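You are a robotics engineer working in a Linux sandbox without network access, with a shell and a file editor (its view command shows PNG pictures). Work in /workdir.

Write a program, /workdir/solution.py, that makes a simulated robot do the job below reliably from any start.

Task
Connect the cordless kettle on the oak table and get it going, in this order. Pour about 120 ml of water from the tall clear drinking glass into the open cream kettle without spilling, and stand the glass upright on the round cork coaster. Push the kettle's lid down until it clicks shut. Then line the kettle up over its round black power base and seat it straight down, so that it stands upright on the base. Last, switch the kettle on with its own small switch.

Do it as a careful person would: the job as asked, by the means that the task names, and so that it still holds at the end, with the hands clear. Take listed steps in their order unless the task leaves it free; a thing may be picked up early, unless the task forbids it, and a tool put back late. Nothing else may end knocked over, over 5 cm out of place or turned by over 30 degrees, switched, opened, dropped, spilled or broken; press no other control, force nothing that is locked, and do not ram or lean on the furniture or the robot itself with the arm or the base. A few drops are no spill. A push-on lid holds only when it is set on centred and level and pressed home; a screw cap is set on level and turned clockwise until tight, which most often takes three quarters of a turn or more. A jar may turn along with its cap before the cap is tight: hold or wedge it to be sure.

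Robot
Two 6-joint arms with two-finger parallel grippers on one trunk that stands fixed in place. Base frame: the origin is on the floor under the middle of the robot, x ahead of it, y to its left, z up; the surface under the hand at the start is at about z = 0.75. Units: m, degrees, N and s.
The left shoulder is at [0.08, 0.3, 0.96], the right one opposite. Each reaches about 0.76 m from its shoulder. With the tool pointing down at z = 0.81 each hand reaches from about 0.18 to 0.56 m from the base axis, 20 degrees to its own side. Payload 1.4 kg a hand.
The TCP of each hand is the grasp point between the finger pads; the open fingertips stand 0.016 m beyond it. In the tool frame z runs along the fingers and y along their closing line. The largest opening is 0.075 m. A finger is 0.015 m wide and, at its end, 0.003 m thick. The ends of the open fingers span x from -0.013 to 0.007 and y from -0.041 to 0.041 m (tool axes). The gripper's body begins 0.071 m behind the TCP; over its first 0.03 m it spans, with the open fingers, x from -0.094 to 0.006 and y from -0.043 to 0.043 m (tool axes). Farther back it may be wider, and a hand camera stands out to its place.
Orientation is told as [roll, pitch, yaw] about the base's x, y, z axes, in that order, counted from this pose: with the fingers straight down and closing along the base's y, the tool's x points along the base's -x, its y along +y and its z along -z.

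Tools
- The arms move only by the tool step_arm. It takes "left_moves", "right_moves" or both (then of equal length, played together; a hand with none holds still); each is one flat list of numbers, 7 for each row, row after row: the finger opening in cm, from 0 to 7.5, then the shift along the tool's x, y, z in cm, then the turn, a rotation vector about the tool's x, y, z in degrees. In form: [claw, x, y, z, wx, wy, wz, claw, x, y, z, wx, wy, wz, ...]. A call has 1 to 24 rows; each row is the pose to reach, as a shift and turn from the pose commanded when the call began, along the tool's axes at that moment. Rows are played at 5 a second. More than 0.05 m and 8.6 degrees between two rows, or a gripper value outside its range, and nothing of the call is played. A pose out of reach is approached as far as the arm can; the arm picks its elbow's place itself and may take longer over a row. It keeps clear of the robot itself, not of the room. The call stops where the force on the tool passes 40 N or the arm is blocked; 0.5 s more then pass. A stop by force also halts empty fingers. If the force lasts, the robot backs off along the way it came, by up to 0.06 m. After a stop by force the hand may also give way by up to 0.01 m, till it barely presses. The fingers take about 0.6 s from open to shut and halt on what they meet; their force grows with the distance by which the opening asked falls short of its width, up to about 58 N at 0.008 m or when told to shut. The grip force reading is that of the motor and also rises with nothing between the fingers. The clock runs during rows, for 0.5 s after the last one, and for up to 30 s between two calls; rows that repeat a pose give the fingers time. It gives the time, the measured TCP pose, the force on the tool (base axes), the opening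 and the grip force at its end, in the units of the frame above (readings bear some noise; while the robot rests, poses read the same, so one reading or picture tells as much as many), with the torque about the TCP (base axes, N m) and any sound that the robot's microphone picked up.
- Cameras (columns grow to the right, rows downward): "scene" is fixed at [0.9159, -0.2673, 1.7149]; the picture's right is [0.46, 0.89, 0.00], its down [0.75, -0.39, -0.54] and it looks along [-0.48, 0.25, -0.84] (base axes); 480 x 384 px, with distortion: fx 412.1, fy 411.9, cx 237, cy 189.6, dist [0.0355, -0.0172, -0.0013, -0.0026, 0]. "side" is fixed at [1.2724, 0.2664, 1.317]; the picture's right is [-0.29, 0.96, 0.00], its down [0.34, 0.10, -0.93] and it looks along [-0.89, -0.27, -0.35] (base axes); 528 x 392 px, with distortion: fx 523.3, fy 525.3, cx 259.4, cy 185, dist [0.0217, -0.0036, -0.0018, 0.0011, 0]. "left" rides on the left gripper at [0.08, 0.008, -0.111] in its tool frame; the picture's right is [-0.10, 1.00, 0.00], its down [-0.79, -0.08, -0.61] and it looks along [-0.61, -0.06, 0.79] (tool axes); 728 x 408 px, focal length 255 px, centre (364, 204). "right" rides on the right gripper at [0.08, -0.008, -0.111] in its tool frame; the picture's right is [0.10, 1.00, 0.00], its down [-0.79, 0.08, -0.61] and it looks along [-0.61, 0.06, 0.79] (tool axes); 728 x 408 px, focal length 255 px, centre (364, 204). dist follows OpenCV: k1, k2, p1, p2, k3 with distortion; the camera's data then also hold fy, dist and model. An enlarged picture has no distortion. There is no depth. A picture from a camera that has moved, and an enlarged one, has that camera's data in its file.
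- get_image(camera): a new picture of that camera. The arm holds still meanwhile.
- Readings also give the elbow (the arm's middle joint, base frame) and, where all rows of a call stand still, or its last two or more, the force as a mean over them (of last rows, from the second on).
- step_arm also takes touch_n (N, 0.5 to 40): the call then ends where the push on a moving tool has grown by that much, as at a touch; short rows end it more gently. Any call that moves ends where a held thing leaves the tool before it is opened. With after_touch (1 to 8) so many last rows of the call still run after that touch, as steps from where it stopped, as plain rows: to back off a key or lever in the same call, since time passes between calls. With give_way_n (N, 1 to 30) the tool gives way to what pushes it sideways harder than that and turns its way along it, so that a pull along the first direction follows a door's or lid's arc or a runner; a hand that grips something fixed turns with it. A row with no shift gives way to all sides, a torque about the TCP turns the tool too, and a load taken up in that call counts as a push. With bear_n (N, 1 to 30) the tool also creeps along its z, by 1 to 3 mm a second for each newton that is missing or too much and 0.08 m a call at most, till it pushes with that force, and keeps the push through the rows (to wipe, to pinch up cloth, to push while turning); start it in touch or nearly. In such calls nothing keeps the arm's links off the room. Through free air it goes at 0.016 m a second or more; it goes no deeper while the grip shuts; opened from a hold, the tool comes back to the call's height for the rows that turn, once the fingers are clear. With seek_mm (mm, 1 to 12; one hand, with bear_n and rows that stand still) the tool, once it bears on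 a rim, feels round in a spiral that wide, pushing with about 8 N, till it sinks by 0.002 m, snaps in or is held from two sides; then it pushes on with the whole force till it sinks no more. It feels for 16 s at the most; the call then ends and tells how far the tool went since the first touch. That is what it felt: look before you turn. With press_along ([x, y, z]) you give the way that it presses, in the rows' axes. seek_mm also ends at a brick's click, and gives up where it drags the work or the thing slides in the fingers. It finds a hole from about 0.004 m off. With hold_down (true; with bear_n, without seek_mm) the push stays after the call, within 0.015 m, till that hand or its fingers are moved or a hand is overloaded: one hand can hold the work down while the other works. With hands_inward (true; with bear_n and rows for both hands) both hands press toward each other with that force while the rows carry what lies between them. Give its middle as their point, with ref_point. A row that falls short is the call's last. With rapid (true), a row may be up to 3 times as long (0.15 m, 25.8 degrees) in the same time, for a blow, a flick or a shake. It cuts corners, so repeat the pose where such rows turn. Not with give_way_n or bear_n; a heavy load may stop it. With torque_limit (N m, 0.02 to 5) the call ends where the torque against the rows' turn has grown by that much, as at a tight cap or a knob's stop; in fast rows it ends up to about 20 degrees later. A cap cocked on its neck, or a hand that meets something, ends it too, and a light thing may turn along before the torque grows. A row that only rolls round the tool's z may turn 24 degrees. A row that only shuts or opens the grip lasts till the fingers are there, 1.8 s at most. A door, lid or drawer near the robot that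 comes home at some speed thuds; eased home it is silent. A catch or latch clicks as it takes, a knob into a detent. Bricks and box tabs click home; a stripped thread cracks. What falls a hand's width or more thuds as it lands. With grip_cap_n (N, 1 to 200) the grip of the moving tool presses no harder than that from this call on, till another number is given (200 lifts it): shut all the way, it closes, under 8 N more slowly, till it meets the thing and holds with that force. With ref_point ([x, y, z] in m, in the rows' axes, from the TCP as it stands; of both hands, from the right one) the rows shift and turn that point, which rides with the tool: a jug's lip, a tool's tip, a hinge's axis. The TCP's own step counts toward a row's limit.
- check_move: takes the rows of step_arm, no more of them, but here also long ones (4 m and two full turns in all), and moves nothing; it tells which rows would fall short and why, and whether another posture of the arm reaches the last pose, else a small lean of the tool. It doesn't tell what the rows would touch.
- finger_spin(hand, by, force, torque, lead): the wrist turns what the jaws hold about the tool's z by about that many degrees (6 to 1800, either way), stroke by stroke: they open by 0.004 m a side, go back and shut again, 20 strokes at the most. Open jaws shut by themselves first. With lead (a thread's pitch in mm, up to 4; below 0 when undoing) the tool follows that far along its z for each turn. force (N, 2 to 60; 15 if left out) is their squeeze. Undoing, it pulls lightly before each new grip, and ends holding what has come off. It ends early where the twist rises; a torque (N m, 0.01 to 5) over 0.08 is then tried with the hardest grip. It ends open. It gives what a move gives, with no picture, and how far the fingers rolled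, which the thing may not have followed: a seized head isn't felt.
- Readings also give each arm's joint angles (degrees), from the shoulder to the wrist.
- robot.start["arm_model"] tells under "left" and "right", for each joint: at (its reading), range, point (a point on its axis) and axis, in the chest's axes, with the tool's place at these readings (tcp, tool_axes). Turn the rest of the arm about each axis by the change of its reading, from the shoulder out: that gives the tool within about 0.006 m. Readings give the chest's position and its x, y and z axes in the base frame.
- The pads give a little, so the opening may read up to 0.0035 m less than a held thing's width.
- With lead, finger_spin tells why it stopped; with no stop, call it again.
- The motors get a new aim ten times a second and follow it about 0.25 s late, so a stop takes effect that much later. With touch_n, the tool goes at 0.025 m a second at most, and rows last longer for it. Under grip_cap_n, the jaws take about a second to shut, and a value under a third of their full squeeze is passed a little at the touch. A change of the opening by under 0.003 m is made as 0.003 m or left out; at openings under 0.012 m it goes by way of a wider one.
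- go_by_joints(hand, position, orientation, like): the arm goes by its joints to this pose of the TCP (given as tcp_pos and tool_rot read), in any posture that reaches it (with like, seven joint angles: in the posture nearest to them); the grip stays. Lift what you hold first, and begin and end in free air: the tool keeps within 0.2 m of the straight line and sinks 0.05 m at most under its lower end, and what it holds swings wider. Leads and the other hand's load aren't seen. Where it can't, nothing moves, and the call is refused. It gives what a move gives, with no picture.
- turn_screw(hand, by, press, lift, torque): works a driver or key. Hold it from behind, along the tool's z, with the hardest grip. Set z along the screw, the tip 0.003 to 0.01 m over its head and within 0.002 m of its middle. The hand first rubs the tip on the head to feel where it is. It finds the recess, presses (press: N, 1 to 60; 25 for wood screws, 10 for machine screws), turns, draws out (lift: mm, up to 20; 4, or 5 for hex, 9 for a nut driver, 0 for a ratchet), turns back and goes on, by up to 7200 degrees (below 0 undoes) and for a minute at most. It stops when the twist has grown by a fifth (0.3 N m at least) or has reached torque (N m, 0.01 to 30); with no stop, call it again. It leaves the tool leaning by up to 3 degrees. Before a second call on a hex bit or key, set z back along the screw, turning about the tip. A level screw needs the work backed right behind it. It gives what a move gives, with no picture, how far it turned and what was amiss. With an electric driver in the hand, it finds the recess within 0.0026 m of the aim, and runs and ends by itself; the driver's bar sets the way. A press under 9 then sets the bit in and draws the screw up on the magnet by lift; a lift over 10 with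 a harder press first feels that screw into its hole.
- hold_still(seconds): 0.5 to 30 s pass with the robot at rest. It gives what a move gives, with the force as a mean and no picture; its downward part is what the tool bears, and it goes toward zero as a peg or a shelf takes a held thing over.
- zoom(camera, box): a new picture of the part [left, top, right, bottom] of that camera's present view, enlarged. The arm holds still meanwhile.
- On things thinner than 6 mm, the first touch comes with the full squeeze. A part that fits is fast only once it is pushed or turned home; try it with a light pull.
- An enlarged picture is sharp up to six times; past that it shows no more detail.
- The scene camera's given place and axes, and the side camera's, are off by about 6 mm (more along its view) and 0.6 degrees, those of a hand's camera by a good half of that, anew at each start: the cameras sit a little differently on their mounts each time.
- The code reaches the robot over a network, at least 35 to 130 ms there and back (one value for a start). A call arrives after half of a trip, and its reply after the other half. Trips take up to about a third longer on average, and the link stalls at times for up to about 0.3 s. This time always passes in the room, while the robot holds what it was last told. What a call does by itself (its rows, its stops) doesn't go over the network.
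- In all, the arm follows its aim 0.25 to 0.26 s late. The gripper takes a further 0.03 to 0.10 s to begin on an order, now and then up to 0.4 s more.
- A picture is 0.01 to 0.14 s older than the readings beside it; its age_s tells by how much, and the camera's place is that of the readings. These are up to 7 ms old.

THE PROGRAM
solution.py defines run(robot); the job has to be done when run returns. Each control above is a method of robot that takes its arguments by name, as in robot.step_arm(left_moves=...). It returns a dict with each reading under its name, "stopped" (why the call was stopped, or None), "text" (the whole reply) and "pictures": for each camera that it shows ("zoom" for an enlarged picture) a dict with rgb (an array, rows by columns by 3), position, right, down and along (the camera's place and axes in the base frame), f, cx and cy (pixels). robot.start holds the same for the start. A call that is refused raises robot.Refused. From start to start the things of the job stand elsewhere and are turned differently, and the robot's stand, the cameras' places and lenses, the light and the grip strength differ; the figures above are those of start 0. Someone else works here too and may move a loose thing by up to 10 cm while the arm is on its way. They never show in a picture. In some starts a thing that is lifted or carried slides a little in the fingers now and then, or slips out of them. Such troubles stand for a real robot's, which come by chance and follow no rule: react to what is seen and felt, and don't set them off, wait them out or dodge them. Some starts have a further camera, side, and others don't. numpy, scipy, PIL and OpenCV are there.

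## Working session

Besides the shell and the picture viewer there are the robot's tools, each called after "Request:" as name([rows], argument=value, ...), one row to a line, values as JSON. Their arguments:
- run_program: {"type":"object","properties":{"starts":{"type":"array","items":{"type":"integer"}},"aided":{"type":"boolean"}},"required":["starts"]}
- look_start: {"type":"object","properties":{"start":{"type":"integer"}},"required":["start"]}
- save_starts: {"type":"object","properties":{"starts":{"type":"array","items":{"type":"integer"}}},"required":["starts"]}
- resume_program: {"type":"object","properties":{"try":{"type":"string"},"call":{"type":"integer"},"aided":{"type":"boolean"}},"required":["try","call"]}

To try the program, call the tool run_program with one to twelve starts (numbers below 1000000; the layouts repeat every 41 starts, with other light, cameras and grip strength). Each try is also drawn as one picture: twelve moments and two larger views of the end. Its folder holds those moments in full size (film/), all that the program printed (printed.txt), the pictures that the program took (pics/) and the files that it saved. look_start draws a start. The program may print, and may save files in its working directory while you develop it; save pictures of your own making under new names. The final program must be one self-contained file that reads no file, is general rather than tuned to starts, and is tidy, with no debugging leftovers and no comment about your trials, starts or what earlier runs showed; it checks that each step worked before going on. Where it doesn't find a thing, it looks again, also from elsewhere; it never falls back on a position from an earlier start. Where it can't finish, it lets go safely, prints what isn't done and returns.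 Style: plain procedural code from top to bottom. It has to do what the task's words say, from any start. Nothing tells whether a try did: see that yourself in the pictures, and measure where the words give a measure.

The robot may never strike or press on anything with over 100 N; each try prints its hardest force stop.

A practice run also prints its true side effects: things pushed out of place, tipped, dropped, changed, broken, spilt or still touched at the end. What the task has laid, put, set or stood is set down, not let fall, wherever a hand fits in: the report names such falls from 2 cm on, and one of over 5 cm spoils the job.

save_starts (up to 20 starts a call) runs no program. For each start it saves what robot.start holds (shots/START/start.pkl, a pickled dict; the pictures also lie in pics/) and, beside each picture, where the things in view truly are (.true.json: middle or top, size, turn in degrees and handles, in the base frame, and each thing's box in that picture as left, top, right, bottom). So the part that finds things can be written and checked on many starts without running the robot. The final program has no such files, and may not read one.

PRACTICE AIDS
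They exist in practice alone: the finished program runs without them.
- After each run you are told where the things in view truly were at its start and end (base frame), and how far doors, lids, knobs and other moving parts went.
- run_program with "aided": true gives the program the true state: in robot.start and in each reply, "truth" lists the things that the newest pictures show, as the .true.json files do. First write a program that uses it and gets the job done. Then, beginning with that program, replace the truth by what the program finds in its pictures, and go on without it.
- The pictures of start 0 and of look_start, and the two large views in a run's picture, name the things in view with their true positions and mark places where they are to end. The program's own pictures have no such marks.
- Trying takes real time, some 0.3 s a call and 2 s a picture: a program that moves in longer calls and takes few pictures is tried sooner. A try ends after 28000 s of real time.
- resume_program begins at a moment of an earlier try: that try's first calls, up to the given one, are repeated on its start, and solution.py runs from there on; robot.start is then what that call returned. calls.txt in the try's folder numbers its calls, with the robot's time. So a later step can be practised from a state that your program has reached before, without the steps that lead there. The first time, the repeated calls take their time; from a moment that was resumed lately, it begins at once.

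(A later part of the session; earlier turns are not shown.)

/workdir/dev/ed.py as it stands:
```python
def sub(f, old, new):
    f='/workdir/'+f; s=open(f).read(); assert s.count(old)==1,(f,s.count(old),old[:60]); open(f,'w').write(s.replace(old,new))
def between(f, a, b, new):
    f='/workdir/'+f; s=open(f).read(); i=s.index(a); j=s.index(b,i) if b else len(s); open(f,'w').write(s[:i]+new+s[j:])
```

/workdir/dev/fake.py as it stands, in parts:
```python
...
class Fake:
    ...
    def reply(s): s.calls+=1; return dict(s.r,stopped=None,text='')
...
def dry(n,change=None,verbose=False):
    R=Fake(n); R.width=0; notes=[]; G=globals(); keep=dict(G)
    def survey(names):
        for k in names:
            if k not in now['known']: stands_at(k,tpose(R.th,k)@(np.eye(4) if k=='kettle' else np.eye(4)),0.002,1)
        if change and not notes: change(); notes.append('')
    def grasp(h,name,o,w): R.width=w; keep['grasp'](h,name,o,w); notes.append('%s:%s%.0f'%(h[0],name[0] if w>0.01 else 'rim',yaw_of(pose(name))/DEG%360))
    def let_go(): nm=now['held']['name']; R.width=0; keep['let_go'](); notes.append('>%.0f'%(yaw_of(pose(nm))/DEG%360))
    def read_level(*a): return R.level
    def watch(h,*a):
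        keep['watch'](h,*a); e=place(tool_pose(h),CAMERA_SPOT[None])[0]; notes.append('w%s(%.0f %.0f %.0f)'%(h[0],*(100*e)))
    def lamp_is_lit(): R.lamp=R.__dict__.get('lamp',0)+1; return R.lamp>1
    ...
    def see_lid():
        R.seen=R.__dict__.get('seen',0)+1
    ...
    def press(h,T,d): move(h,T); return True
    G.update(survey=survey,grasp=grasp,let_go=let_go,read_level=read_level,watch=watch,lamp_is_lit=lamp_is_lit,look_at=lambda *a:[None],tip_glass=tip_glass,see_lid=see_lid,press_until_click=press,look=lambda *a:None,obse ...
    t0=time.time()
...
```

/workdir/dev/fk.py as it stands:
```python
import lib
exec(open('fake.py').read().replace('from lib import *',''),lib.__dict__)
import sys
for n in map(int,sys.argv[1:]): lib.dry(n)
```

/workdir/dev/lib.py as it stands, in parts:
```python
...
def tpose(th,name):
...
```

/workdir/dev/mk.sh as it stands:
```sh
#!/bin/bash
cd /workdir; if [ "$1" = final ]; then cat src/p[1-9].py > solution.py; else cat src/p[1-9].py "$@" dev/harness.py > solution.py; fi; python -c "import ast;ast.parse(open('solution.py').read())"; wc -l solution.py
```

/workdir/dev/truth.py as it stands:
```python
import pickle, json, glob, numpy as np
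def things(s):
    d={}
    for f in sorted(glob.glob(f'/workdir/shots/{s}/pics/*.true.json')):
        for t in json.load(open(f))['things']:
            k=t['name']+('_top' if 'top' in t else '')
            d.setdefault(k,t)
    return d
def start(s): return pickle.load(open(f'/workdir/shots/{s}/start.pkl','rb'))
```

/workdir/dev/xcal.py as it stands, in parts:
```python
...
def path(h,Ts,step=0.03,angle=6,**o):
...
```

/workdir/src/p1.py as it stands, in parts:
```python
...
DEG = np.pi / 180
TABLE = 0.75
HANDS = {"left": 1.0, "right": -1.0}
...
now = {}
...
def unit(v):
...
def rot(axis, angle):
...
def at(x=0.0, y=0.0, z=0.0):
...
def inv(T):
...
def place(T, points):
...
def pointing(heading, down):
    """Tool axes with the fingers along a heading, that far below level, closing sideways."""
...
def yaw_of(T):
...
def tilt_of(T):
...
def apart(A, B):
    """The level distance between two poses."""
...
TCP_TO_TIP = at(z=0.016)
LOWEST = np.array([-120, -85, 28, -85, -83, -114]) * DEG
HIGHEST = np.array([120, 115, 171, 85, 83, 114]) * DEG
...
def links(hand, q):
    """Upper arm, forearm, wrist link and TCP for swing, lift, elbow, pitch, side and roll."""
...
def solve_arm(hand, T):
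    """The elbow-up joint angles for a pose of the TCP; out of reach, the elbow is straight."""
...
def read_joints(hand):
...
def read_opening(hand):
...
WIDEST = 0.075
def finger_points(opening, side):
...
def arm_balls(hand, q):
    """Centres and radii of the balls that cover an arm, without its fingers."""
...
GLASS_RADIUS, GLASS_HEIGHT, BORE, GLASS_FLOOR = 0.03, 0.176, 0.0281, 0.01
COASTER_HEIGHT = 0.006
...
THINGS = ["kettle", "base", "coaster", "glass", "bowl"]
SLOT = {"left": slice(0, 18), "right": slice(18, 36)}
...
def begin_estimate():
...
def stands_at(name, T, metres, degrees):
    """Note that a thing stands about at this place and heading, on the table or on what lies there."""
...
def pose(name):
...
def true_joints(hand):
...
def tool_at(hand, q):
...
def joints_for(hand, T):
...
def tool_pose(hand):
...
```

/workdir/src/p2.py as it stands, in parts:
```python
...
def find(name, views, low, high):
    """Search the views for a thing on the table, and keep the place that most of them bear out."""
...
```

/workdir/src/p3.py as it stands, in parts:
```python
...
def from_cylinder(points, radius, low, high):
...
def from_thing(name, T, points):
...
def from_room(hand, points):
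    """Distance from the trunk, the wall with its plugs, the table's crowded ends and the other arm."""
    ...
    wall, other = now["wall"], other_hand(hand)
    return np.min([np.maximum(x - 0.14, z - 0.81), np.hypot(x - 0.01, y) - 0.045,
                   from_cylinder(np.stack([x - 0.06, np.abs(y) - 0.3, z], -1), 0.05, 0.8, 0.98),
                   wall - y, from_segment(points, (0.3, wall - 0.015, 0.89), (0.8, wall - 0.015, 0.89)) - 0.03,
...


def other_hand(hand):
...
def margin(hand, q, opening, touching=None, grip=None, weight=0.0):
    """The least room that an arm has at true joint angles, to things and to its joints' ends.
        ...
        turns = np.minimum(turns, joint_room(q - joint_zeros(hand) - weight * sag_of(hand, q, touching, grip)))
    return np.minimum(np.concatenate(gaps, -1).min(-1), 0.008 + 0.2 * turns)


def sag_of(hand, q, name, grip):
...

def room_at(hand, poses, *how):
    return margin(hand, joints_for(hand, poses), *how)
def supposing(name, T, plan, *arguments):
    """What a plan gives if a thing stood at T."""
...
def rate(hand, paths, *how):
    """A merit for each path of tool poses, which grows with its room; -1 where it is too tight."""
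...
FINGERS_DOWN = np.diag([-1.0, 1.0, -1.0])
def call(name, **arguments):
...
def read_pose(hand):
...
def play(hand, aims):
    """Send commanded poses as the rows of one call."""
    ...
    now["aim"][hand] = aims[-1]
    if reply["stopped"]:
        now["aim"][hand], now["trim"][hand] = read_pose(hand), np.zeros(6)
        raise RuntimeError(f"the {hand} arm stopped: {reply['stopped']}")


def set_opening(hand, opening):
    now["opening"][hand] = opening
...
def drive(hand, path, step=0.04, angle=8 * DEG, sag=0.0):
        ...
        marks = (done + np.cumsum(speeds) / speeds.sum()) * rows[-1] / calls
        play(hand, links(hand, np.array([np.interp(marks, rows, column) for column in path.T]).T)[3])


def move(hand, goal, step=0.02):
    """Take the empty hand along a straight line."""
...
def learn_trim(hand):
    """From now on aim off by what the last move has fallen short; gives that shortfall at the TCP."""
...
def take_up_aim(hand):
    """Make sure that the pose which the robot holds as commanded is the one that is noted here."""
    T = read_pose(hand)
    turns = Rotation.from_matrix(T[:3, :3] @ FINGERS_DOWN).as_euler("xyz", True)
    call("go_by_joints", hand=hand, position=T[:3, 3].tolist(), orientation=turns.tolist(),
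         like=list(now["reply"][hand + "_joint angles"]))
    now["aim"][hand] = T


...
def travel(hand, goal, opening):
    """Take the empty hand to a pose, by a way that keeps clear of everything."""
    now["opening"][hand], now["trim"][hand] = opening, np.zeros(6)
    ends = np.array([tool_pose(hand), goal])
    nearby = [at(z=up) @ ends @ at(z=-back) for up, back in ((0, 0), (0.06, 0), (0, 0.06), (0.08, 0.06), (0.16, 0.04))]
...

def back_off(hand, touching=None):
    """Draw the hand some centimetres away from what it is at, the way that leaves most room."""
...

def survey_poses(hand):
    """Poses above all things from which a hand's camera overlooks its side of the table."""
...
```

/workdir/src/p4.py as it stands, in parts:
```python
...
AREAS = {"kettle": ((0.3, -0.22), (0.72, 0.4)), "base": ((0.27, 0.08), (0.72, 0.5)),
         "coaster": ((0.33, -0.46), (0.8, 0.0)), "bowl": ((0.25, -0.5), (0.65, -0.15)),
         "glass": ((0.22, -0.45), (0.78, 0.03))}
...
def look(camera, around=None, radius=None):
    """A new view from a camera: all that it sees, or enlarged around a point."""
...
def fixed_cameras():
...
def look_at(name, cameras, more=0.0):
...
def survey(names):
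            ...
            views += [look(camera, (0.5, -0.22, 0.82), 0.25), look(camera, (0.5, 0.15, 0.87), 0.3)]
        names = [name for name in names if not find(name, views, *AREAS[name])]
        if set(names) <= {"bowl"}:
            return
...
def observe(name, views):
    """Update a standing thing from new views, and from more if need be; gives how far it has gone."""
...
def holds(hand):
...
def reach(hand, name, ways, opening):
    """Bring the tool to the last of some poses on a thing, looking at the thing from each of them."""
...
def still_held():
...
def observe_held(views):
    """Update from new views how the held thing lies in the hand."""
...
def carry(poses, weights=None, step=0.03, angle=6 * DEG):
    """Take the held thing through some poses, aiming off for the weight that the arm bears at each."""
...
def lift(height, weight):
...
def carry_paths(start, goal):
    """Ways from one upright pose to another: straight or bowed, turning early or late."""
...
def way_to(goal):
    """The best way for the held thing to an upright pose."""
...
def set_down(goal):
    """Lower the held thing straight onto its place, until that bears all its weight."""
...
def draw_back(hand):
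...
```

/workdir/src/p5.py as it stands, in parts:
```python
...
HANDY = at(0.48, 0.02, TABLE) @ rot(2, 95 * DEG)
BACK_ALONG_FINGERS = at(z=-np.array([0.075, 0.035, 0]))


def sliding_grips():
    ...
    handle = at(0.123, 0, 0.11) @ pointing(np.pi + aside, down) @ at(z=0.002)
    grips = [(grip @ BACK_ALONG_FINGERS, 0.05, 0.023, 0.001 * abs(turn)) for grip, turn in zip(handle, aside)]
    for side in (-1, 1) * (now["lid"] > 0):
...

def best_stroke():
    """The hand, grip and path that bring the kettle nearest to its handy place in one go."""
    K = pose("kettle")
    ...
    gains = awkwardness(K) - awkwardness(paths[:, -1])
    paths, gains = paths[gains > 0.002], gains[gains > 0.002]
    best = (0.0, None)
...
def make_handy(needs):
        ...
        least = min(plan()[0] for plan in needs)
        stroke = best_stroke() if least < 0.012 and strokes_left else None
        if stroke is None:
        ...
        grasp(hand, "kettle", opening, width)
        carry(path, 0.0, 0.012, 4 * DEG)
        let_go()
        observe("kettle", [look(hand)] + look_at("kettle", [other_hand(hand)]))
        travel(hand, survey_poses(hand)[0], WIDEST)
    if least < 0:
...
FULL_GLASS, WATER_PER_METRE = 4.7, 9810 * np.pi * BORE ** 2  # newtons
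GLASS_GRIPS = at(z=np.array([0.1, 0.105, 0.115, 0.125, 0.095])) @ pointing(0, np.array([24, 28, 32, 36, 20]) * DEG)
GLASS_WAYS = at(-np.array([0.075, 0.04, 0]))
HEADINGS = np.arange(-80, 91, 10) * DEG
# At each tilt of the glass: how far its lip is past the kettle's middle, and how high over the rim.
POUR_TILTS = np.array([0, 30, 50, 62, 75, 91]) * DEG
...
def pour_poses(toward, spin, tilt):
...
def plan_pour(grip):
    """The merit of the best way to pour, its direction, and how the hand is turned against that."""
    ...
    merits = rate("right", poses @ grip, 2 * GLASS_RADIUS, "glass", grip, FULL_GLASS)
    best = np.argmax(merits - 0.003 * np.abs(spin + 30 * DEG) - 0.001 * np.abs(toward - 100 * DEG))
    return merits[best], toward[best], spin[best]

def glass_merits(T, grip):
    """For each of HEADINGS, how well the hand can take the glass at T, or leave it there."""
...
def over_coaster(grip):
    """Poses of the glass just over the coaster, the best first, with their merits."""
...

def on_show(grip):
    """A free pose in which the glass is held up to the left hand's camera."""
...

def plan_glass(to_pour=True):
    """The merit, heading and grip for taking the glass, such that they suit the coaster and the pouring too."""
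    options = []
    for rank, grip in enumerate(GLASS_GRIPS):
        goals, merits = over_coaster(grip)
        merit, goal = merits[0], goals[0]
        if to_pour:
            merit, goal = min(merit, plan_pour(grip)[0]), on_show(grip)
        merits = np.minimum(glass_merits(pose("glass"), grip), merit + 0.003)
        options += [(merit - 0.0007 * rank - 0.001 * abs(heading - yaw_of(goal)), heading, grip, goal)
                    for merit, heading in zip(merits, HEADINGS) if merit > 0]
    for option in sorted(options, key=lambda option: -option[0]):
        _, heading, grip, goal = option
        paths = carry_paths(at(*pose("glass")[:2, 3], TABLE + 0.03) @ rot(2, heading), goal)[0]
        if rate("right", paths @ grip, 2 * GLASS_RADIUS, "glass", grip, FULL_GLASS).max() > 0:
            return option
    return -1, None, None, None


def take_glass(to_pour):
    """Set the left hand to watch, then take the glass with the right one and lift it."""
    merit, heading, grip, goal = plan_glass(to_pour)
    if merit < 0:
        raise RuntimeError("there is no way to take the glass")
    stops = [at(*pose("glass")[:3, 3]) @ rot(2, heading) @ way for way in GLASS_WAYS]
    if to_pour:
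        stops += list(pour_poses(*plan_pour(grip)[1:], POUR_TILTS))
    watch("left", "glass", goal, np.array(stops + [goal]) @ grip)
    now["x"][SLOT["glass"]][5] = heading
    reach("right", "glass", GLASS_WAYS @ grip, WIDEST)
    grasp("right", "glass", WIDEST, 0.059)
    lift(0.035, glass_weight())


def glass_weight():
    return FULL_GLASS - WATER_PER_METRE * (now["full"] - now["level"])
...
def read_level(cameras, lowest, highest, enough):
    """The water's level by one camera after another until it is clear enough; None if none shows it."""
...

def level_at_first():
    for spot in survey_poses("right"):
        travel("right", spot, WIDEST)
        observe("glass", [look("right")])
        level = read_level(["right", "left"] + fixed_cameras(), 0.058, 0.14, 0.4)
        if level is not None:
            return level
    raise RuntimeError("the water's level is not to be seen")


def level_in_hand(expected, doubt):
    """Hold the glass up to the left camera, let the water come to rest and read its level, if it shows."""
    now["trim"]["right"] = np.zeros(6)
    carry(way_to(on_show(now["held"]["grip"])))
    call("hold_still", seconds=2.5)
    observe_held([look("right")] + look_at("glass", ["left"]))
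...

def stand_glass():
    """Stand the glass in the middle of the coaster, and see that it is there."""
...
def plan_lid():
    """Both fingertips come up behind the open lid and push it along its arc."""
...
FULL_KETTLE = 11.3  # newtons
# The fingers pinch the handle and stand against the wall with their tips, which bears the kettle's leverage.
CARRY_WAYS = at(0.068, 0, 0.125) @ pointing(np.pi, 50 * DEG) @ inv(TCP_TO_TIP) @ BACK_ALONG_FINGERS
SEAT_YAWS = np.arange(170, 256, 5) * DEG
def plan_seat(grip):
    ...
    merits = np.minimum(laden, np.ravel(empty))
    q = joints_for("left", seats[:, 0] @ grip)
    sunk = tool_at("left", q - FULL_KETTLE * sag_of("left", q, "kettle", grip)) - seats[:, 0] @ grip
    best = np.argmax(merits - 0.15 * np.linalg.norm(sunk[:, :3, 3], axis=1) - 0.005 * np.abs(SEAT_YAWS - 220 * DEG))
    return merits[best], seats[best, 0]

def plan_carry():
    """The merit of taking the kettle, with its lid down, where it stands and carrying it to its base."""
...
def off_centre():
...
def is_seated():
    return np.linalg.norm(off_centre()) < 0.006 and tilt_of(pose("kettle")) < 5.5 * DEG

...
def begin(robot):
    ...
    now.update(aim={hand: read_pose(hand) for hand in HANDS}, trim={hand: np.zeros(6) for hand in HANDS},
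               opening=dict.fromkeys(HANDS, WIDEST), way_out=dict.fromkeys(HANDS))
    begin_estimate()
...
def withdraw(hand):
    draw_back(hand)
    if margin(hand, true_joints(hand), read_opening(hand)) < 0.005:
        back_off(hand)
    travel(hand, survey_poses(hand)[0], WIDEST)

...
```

```bash
cd /workdir/dev && python - <<'EOF'
from ed import *
sub('src/p3.py','np.maximum(x - 0.14, z - 0.81), np.hypot(x - 0.01, y) - 0.045,','np.maximum(x - 0.166, z - 0.857), np.hypot(x - 0.01, y) - 0.045,')
sub('src/p3.py','-1), 0.05, 0.8, 0.98),','-1), 0.064, 0.8, 0.995),')
sub('src/p3.py','''    return np.minimum(np.concatenate(gaps, -1).min(-1), 0.008 + 0.2 * turns)
''','''    for shunned in now["shunned"][hand]:
        turns = np.minimum(turns, np.linalg.norm(q - shunned, axis=-1) - 12 * DEG)
    return np.minimum(np.concatenate(gaps, -1).min(-1), 0.008 + 0.2 * turns)
''')
sub('src/p3.py','''def room_at(hand, poses, *how):''','''def sinkage(hand, poses, name, grip, weight):
    """How far the tool trails its aim when it carries a thing at these poses."""
    q = joints_for(hand, poses @ grip)
    lag = tool_at(hand, q - weight * sag_of(hand, q, name, grip)) - tool_at(hand, q)
    return np.linalg.norm(lag[..., :3, 3], axis=-1)


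def room_at(hand, poses, *how):''')
sub('src/p3.py','''    if reply["stopped"]:
        now["aim"][hand], now["trim"][hand] = read_pose(hand), np.zeros(6)
        raise RuntimeError(f"the {hand} arm stopped: {reply['stopped']}")
''','''    if reply["stopped"]:
        now["aim"][hand], now["trim"][hand] = read_pose(hand), np.zeros(6)
        take_up_aim(hand)
        raise RuntimeError(f"the {hand} arm stopped: {reply['stopped']}")
    return "would meet" not in reply["text"]
''')
sub('src/p3.py','''        play(hand, links(hand, np.array([np.interp(marks, rows, column) for column in path.T]).T)[3])
''','''        free = play(hand, links(hand, np.array([np.interp(marks, rows, column) for column in path.T]).T)[3])
    if not free and np.linalg.norm(tool_at(hand, now["wanted"][hand]) - tool_pose(hand), axis=0)[3] > 0.02:
        now["shunned"][hand].append(now["wanted"][hand])
        take_up_aim(hand)
        raise RuntimeError(f"the {hand} arm comes too near to the robot")
''')
sub('src/p3.py','''    T = read_pose(hand)
    turns = Rotation.from_matrix(T[:3, :3] @ FINGERS_DOWN).as_euler("xyz", True)
    call("go_by_joints", hand=hand, position=T[:3, 3].tolist(), orientation=turns.tolist(),
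         like=list(now["reply"][hand + "_joint angles"]))
    now["aim"][hand] = T
''','''    T, q, held = read_pose(hand), read_joints(hand), now["held"]
    if holds(hand) and still_held():
        T = links(hand, np.clip(q - held["weight"] * sag_of(hand, q, held["name"], held["grip"]), LOWEST, HIGHEST))[3]
    turns = Rotation.from_matrix(T[:3, :3] @ FINGERS_DOWN).as_euler("xyz", True)
    call("go_by_joints", hand=hand, position=T[:3, 3].tolist(), orientation=turns.tolist(),
         like=list(now["reply"][hand + "_joint angles"]))
    now["aim"][hand] = T
''')
sub('src/p3.py','''    now["opening"][hand], now["trim"][hand] = opening, np.zeros(6)
    ends =''','''    for _ in range(2):
        if min(margin(hand, true_joints(hand), width) for width in (read_opening(hand), opening)) < 0.01:
            back_off(hand, opening)
    now["opening"][hand], now["trim"][hand] = opening, np.zeros(6)
    ends =''')
between('src/p3.py','def back_off(','def survey_poses(','''def back_off(hand, opening):
    """Draw the hand some centimetres away from what it is at, to where its fingers can take this opening."""
    T = tool_pose(hand)
    level = unit(T[:3, 2] * [1, 1, 0])
    ways = [-T[:3, 2], -level, (0, 0, 1), unit([0, 0, 1] - level), unit([0, 0, 2.5] - level)]
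    poses = at(*np.moveaxis(np.array(ways)[:, None] * np.linspace(0.012, 0.06, 5)[:, None], -1, 0)) @ T
    room = room_at(hand, poses, read_opening(hand))
    merit = 4 * np.minimum(room, 0.012).mean(1) + np.minimum(room[:, -1], 0.02)
    move(hand, poses[np.argmax(merit + np.minimum(room_at(hand, poses[:, -1], opening), 0.03)), -1])


''')
sub('src/p5.py','''    draw_back(hand)
    if margin(hand, true_joints(hand), read_opening(hand)) < 0.005:
        back_off(hand)
    travel''','''    draw_back(hand)
    travel''')
sub('src/p4.py','''        names = [name for name in names if not find(name, views, *AREAS[name])]
''','''        near = {name: pose(name)[:2, 3] + [[-0.14], [0.14]] for name in now["known"] if spot == 0}
        names = [name for name in names if not find(name, views, *near.get(name, AREAS[name]))]
''')
sub('src/p5.py','''def best_stroke():
    """The hand, grip and path that bring the kettle nearest to its handy place in one go."""''','''def best_stroke(least_gain):
    """The hand, grip and path that bring the kettle nearest to its handy place in one go."""''')
sub('src/p5.py','paths, gains = paths[gains > 0.002], gains[gains > 0.002]','paths, gains = paths[gains > least_gain], gains[gains > least_gain]')
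sub('src/p5.py','stroke = best_stroke() if least','stroke = best_stroke(0.002 if least < 0.004 else 0.007) if least')
sub('src/p5.py','''        carry(path, 0.0, 0.012, 4 * DEG)
''','''        carry(path, 0.0, 0.012, 4 * DEG)
        if tilt_of(pose("kettle")) > 2.5 * DEG:
            carry([at(*pose("kettle")[:2, 3], TABLE) @ rot(2, yaw_of(pose("kettle")))], 0.0, 0.006, 2 * DEG)
''')
sub('src/p5.py','''    best = np.argmax(merits - 0.003 * np.abs(spin + 30 * DEG)''','''    merits = np.minimum(merits, 2 * (0.047 - sinkage("right", poses[:, -2], "glass", grip, FULL_GLASS)))
    best = np.argmax(merits - 0.003 * np.abs(spin + 30 * DEG)''')
sub('src/p5.py','''    q = joints_for("left", seats[:, 0] @ grip)
    sunk = tool_at("left", q - FULL_KETTLE * sag_of("left", q, "kettle", grip)) - seats[:, 0] @ grip
    best = np.argmax(merits - 0.15 * np.linalg.norm(sunk[:, :3, 3], axis=1) - 0.005 * np.abs(SEAT_YAWS - 220 * DEG))
''','''    sunk = sinkage("left", seats[:, 0], "kettle", grip, FULL_KETTLE)
    best = np.argmax(merits - 0.15 * sunk - 0.005 * np.abs(SEAT_YAWS - 220 * DEG))
''')
between('src/p5.py','def level_at_first(','def level_in_hand(','''def level_at_first():
    """Read the level in the standing glass; if it does not show, take one hand after the other nearer."""
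    level = read_level(["right", "left"] + fixed_cameras(), 0.058, 0.14, 0.4)
    for hand in HANDS:
        if level is None:
            watch(hand, "glass", pose("glass"), [tool_pose(other_hand(hand))])
            observe("glass", [look(hand)])
            level = read_level([hand], 0.058, 0.14, 0.4)
            travel(hand, survey_poses(hand)[0], WIDEST)
    if level is None:
        raise RuntimeError("the water's level is not to be seen")
    return level


''')
sub('src/p5.py','return np.linalg.norm(off_centre()) < 0.006 and','return np.linalg.norm(off_centre()) < 0.007 and')
sub('src/p5.py','''way_out=dict.fromkeys(HANDS))''','''way_out=dict.fromkeys(HANDS), shunned={hand: [] for hand in HANDS})''')
sub('dev/fake.py',"def read_level(*a): return R.level","def read_level(*a): return R.level\n    def back_off(h,*a): keep['back_off'](h,*a); notes.append('b'+h[0])")
sub('dev/fake.py',"read_level=read_level,","read_level=read_level,back_off=back_off,")
sub('dev/fake.py',"; notes.append('w%s(%.0f %.0f %.0f)'%(h[0],*(100*e)))","; notes.append('w%s(%.0f %.0f %.0f)'%(h[0],*(100*e))) if verbose else 0")
EOF
cat > fall.sh <<'EOF'
#!/bin/bash
cd /workdir/dev; export OMP_NUM_THREADS=1 OPENBLAS_NUM_THREADS=1
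(python fk.py $(seq 0 19) > ../v/f1.txt 2>&1 &  python fk.py $(seq 20 39) > ../v/f2.txt 2>&1; wait); cat ../v/f1.txt ../v/f2.txt | sed 's/\[122 ml.\] //; s/ calls.*//' | cut -c1-200
EOF
chmod +x fall.sh; ./fall.sh
```

```text
 0 l:k136 >95 r:g0 pour 116 -45 m20 >10 l:k95 >245 bl [OK] | 76
 1 l:rim0 >76 l:k76 >95 [pouring the water into the kettle: the kettle cannot be brought to a handy place.] [Not done: pouring the water into the kettle; standing the glass on the coaster; shutting th
 2 l:k174 >95 r:g310 pour 116 -45 m20 >20 l:k95 >215 bl [OK] | 75
 3 l:rim3 >77 l:k77 >95 r:g50 pour 116 -45 m20 >340 l:k95 >250 bl [OK] | 88
 4 l:rim10 >78 r:g30 pour 109 -45 m21 >340 l:k78 >245 bl [OK] | 77
 5 l:rim7 >77 r:g50 pour 109 -45 m21 >20 l:k77 >235 bl [OK] | 77
 6 l:k174 >95 r:g40 pour 116 -45 m20 >330 l:k95 >230 bl [OK] | 75
 7 l:rim355 >75 l:k75 >95 r:g310 pour 116 -55 m17 >30 l:k95 >235 bl [OK] | 88
 8 l:k172 >95 r:g30 pour 116 -45 m20 >300 l:k95 >240 bl [switching the kettle on: the left arm finds no free way.] [While clearing the hands: the left arm finds no free way.] [OK] | 77
 9 l:rim357 >75 l:k75 >95 r:g60 pour 116 -45 m20 >350 l:k95 >230 bl [OK] | 87
10 l:k175 >95 r:g20 pour 116 -45 m20 >350 l:k95 >235 bl bl [OK] | 78
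11 l:k169 >95 r:g340 pour 116 -45 m20 >350 l:k95 >230 bl [OK] | 78
12 l:k60 >95 r:g310 pour 116 -45 m20 >320 l:k95 >235 bl [OK] | 74
13 l:k186 >95 r:g50 pour 116 -45 m20 >350 l:k95 >230 bl [OK] | 76
14 l:rim351 >74 l:k74 >95 r:g330 pour 116 -45 m20 >320 l:k95 >250 bl [OK] | 89
15 l:k201 >95 r:g330 pour 116 -45 m20 >340 l:k95 >240 bl [OK] | 79
16 l:rim356 >75 l:k75 >95 r:g60 pour 116 -55 m17 >20 l:k95 >235 bl bl [OK] | 90
17 l:k200 >95 r:g320 pour 116 -45 m20 >350 l:k95 >225 bl bl [OK] | 80
18 l:k235 >123 bl bl r:g60 pour 123 -35 m15 >10 l:k123 >235 bl [OK] | 81
19 l:k35 >95 [pouring the water into the kettle: the kettle cannot be brought to a handy place.] [Not done: pouring the water into the kettle; standing the glass on the coaster; shutting the lid; seat
20 l:rim278 >331 l:rim331 >70 l:k70 >95 r:g20 pour 116 -45 m20 >330 l:k95 >240 bl [OK] | 97
21 r:g40 pour 116 -45 m21 >340 l:k90 >230 bl [OK] | 65
22 r:g320 pour 109 -45 m21 >310 l:k81 >225 bl [OK] | 66
23 r:g50 pour 116 -45 m21 >20 l:k90 >235 bl [OK] | 68
24 r:g70 pour 109 -45 m21 >60 l:k86 >250 bl [OK] | 65
25 l:rim10 >78 l:k78 >95 r:g50 pour 116 -45 m20 >10 l:k95 >245 bl [OK] | 87
26 r:g340 pour 123 -35 m17 >340 l:k109 >235 bl [OK] | 65
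27 l:k252 >126 r:g50 pour 123 -35 m13 >330 l:k126 >235 bl [OK] | 78
28 r:g310 pour 109 -55 m17 >350 l:k84 >245 bl [OK] | 66
29 l:k197 >95 r:g50 pour 116 -45 m20 >350 l:k95 >240 bl [OK] | 79
30 l:rim358 >76 l:k76 >95 r:g60 pour 116 -45 m20 >320 l:k95 >255 bl bl [OK] | 88
31 r:g0 pour 102 -25 m18 >50 l:k95 >240 bl [OK] | 66
32 r:rim5 >95 r:g330 pour 116 -45 m20 >330 l:k95 >230 bl [OK] | 77
33 l:rim356 >75 l:k75 >95 r:g50 pour 116 -45 m20 >20 l:k95 >240 bl [OK] | 88
34 l:rim15 >79 r:g60 pour 109 -45 m21 >20 l:k79 >230 bl bl bl [OK] | 80
35 l:k189 >95 r:g50 pour 116 -45 m20 >330 l:k95 >225 bl [OK] | 77
36 l:rim352 >74 l:k74 >95 r:g320 pour 116 -45 m20 >60 l:k95 >250 bl [OK] | 87
37 l:rim342 >72 l:k72 >95 r:g310 pour 116 -45 m20 >310 l:k95 >235 bl [OK] | 87
38 l:rim270 >218 l:k218 >95 r:g60 pour 116 -45 m20 >10 l:k95 >250 bl [OK] | 89
39 r:g70 pour 123 -35 m19 >0 l:k103 >245 bl bl [OK] | 66
```

```bash
cd /workdir/dev && cat > why.py <<'EOF'
from lib import *
def setup(n,handy=True):
    th=things(n); st=start(n); now.update(reply={k:v for k,v in st.items() if k!='pictures'},held=None,shunned={h:[] for h in HANDS},wall=0.475); begin_estimate()
    for h in HANDS:
        q=solve_arm(h,survey_poses(h)[0]); g=HANDS[h]; now['reply'][h+'_joint angles']=list(np.degrees([-g*q[0],q[1],0,q[2],q[3],g*q[4]+np.pi/2,-g*q[5]]))
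    for k in THINGS: stands_at(k,tpose(th,k),0.002,1)
    now['wall']=max(0.475,pose('base')[1,3]+0.165)
    if handy: stands_at('kettle',HANDY,0.002,1)
def why(hand,T,opening,touching=None):
    q=joints_for(hand,T); tool=tool_at(hand,q); c,r=arm_balls(hand,q); f=place(tool,np.vstack([finger_points(opening,s) for s in (-1,1)]))
    P=np.concatenate([c[2:],f]); r=np.r_[r[2:],np.zeros(len(f))]; x,y,z=P.T; g={'table':z-TABLE,'trunk':np.maximum(x-0.166,z-0.857),'shoulder':from_cylinder(np.stack([x-0.06,np.abs(y)-0.3,z],-1),0.064,0.8,0.995),'room':from_room(hand,P)+1e-6}
    g={k:(v-r).min() for k,v in g.items()}
    for n in now['known']: g[n]=(from_thing(n,pose(n),P)-r)[(r>0)|(n!=touching)].min()
    j=np.minimum(q-LOWEST,HIGHEST-q); g['j%d'%j.argmin()]=0.008+0.2*j.min(); k=min(g,key=g.get); return '%s%.0f'%(k[:3],1000*g[k])
if __name__=='__main__':
  for n in map(int,sys.argv[1:]):
    setup(n); print(n,pose('glass')[:2,3],pose('bowl')[:2,3],pose('coaster')[:2,3],plan_lid()[0],plan_carry()[0])
    for grip in GLASS_GRIPS[[0,3]]:
        print(' pour',plan_pour(grip)[0],'coaster',over_coaster(grip)[1][0])
        for way in GLASS_WAYS[[0,2]]: print('  ',' '.join('%d:%s'%(round(h/DEG),why('right',at(*pose('glass')[:3,3])@rot(2,h)@way@grip,WIDEST,'glass')) for h in np.arange(-100,101,20)*DEG))
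EOF
python why.py 1 19; python - <<'EOF'
from why import *
print(sorted([(tuple(tpose(things(n),'glass')[:2,3].round(3).tolist()),n) for n in range(40)])[:8])
EOF
```

```text
1 [ 0.3   -0.296] [ 0.33 -0.41] [ 0.484 -0.305] 0.022354112466755005 0.01980000000000004
 pour 0.020442430504197917 coaster 0.020375611412886834
   -100:j5-150 -80:j5-120 -60:j5-73 -40:tru-56 -20:tru-60 0:j1-169 20:tru-60 40:tru-56 60:j5-67 80:j5-116 100:j5-148
   -100:j5-124 -80:j5-65 -60:gla16 -40:tru2 -20:sho-36 0:j2-47 20:sho-38 40:tru2 60:roo11 80:j5-57 100:j5-120
 pour -1.0 coaster 0.020801868299202268
   -100:j5-114 -80:j5-70 -60:j5-8 -40:tru-4 -20:tru-4 0:sho-68 20:sho-8 40:tru-4 60:roo-12 80:j5-65 100:j5-110
   -100:j5-76 -80:j5-2 -60:gla18 -40:tru-1 -20:tru-4 0:tru-4 20:tru-4 40:tru-1 60:gla18 80:j56 100:j5-70
19 [ 0.328 -0.257] [ 0.38 -0.36] [ 0.533 -0.216] 0.022354112466755005 0.01980000000000002
 pour 0.020442430504197917 coaster 0.0207246772632857
   -100:j5-155 -80:j5-124 -60:j5-74 -40:tru-28 -20:tru-60 0:tru-60 20:tru-60 40:tru-28 60:roo-19 80:j5-79 100:j5-127
   -100:j5-135 -80:j5-81 -60:gla16 -40:gla16 -20:sho3 0:sho-31 20:sho-30 40:j27 60:bow11 80:j510 100:j5-88
 pour -1.0 coaster 0.020976401224401715
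   -100:j5-121 -80:j5-77 -60:j5-14 -40:tru-4 -20:tru-4 0:sho-23 20:sho-18 40:tru-4 60:roo6 80:j5-20 100:j5-82
   -100:j5-92 -80:j5-24 -60:gla18 -40:gla18 -20:tru1 0:tru-4 20:tru1 40:gla18 60:gla18 80:gla18 100:j5-31
[((0.3, -0.296), 1), ((0.326, -0.129), 24), ((0.328, -0.257), 19), ((0.333, -0.128), 16), ((0.333, -0.079), 39), ((0.34, -0.193), 34), ((0.342, -0.243), 29), ((0.343, -0.23), 23)]
```

```bash
cd /workdir/dev && python - <<'EOF'
from ed import *
sub('src/p3.py','''        if min(margin(hand, true_joints(hand), width) for width in (read_opening(hand), opening)) < 0.01:
''','''        present, wanted = [margin(hand, true_joints(hand), width) for width in (read_opening(hand), opening)]
        if present < 0.002 or wanted < min(0.01, present - 0.002):
''')
sub('src/p5.py','''GLASS_GRIPS = at(z=np.array([0.1, 0.105, 0.115, 0.125, 0.095])) @ pointing(0, np.array([24, 28, 32, 36, 20]) * DEG)
GLASS_WAYS = at(-np.array([0.075, 0.04, 0]))
HEADINGS = np.arange(-80, 91, 10) * DEG
''','''# The ways onto the glass, the best first: the hand comes level or from above, to one of several grips.
GLASS_WAYS = [at(-np.array(back), 0, height + np.array(up)) @ pointing(0, down * DEG)
              for back, up in (([0.075, 0.04, 0], [0, 0, 0]), ([0.03, 0.02, 0], [0.105, 0.045, 0]))
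              for height, down in ((0.1, 24), (0.105, 28), (0.115, 32), (0.095, 20))]
HEADINGS = np.arange(-80, 91, 7) * DEG
''')
between('src/p5.py','def glass_merits(','def on_show(','''def glass_merits(T, ways):
    """For each of HEADINGS, how well the hand can take the glass at T, or leave it there."""
    spots, grip = at(*T[:3, 3]) @ rot(2, HEADINGS)[:, None], ways[-1]
    empty = supposing("glass", T, rate, "right", spots @ ways, WIDEST, "glass")
    laden = rate("right", at(z=np.array([0.025, 0.04])) @ spots @ grip, 2 * GLASS_RADIUS, "glass", grip, FULL_GLASS)
    return np.minimum(empty, laden)


def over_coaster(ways):
    """The merit of the best way to hold the glass just over the coaster, and that pose."""
    top = pose("coaster") @ at(z=COASTER_HEIGHT)
    merits, poses = glass_merits(top, ways), at(*top[:2, 3], top[2, 3] + 0.028) @ rot(2, HEADINGS)
    best = np.argmax(merits - 0.001 * np.abs(HEADINGS - 40 * DEG))
    return merits[best], poses[best]


''')
between('src/p5.py','def plan_glass(','def glass_weight(','''def plan_glass(to_pour=True):
    """The merit, heading and ways for taking the glass, such that they suit the coaster and the pouring too."""
    options = []
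    for rank, ways in enumerate(GLASS_WAYS):
        merit, goal = over_coaster(ways)
        if to_pour:
            merit, goal = min(merit, plan_pour(ways[-1])[0]), on_show(ways[-1])
        merits = np.minimum(glass_merits(pose("glass"), ways), merit + 0.003)
        options += [(merit - 0.0007 * rank - 0.001 * abs(heading - yaw_of(goal)), heading, ways, goal)
                    for merit, heading in zip(merits, HEADINGS) if merit > 0]
    for option in sorted(options, key=lambda option: -option[0]):
        _, heading, ways, goal = option
        paths = carry_paths(at(*pose("glass")[:2, 3], TABLE + 0.03) @ rot(2, heading), goal)[0]
        if rate("right", paths @ ways[-1], 2 * GLASS_RADIUS, "glass", ways[-1], FULL_GLASS).max() > 0:
            return option
    return -1, None, None, None


def take_glass(to_pour):
    """Set the left hand to watch, then take the glass with the right one and lift it."""
    merit, heading, ways, goal = plan_glass(to_pour)
    if merit < 0:
        raise RuntimeError("there is no way to take the glass")
    stops = list(at(*pose("glass")[:3, 3]) @ rot(2, heading) @ ways)
    if to_pour:
        stops += list(pour_poses(*plan_pour(ways[-1])[1:], POUR_TILTS) @ ways[-1])
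    watch("left", "glass", goal, stops + [goal @ ways[-1]])
    now["x"][SLOT["glass"]][5] = heading
    reach("right", "glass", ways, WIDEST)
    grasp("right", "glass", WIDEST, 0.059)
    lift(0.035, glass_weight())


''')
between('src/p5.py','def stand_glass(','    let_go()\n    views = [look("right")] + look_at("glass"','''def plan_coaster():
    grip = now["held"]["grip"]
    merit, goal = over_coaster(np.array([grip @ now["way_out"]["right"], grip]))
    if merit < 0:
        raise RuntimeError("the coaster is out of reach")
    return goal


def stand_glass():
    """Stand the glass in the middle of the coaster, and see that it is there."""
    if now["held"] is None:
        if apart(pose("glass"), pose("coaster")) < 0.014:
            return
        take_glass(False)
    else:
        goal = plan_coaster()
        watch("left", "coaster", goal, np.array([pose("glass"), goal]) @ now["held"]["grip"])
        observe("coaster", look_at("coaster", ["left"]))
    for _ in range(4):
        goal = plan_coaster()
        carry(way_to(goal))
        views = [look("right")] + look_at("glass", ["left"], 0.04)
        observe_held(views)
        moved = observe("coaster", views)
        learn_trim("right")
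        if moved < 0.015:
            break
    set_down(at(*pose("coaster")[:2, 3], TABLE + COASTER_HEIGHT - 0.001) @ rot(2, yaw_of(goal)))
''')
sub('src/p5.py','''CARRY_WAYS = at(0.068, 0, 0.125) @ pointing(np.pi, 50 * DEG) @ inv(TCP_TO_TIP) @ BACK_ALONG_FINGERS''','''CARRY_WAYS = at([0.112, 0.09, 0.068], 0, [0.222, 0.155, 0.125]) @ pointing(np.pi, 50 * DEG) @ inv(TCP_TO_TIP)''')
sub('src/p5.py','''BACK_ALONG_FINGERS = at(z=-np.array([0.075, 0.035, 0]))
''','')
sub('src/p5.py','''    grips = [(grip @ BACK_ALONG_FINGERS, 0.05, 0.023, 0.001 * abs(turn)) for grip, turn in zip(handle, aside)]''','''    grips = [(grip @ at(z=[-0.075, -0.035, 0]), 0.05, 0.023, 0.001 * abs(turn)) for grip, turn in zip(handle, aside)]''')
EOF
./fall.sh | awk '{ if ($0 ~ /\[[a-zN]|bl|br|Error/ || $1==1 || $1==19) print }'; cat ../v/f1.txt ../v/f2.txt | grep -c OK; tail -1 ../v/f1.txt
```

```text
 1 l:rim0 >76 l:k76 >95 r:g53 pour 116 -55 m17 >4 l:k95 >230 [OK] | 89
17 l:k200 >95 r:g315 pour 116 -45 m20 >350 l:k95 >225 bl [OK] | 79
19 l:k35 >95 r:g46 pour 116 -45 m20 >18 l:k95 >240 bl [OK] | 76
30 l:rim358 >76 l:k76 >95 r:g60 pour 116 -45 m20 >60 l:k95 >255 bl [OK] | 88
34 l:rim15 >79 r:g60 pour 109 -45 m21 >18 l:k79 >230 bl [OK] | 78
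39 r:g74 pour 123 -35 m19 >357 l:k103 >245 bl [OK] | 65
40
19 l:k35 >95 r:g46 pour 116 -45 m20 [122 ml.] >18 l:k95 >240 bl [OK] | 76 calls 146s cpu 8
```

```bash
cd /workdir && dev/mk.sh
```

```text
1831 solution.py
```

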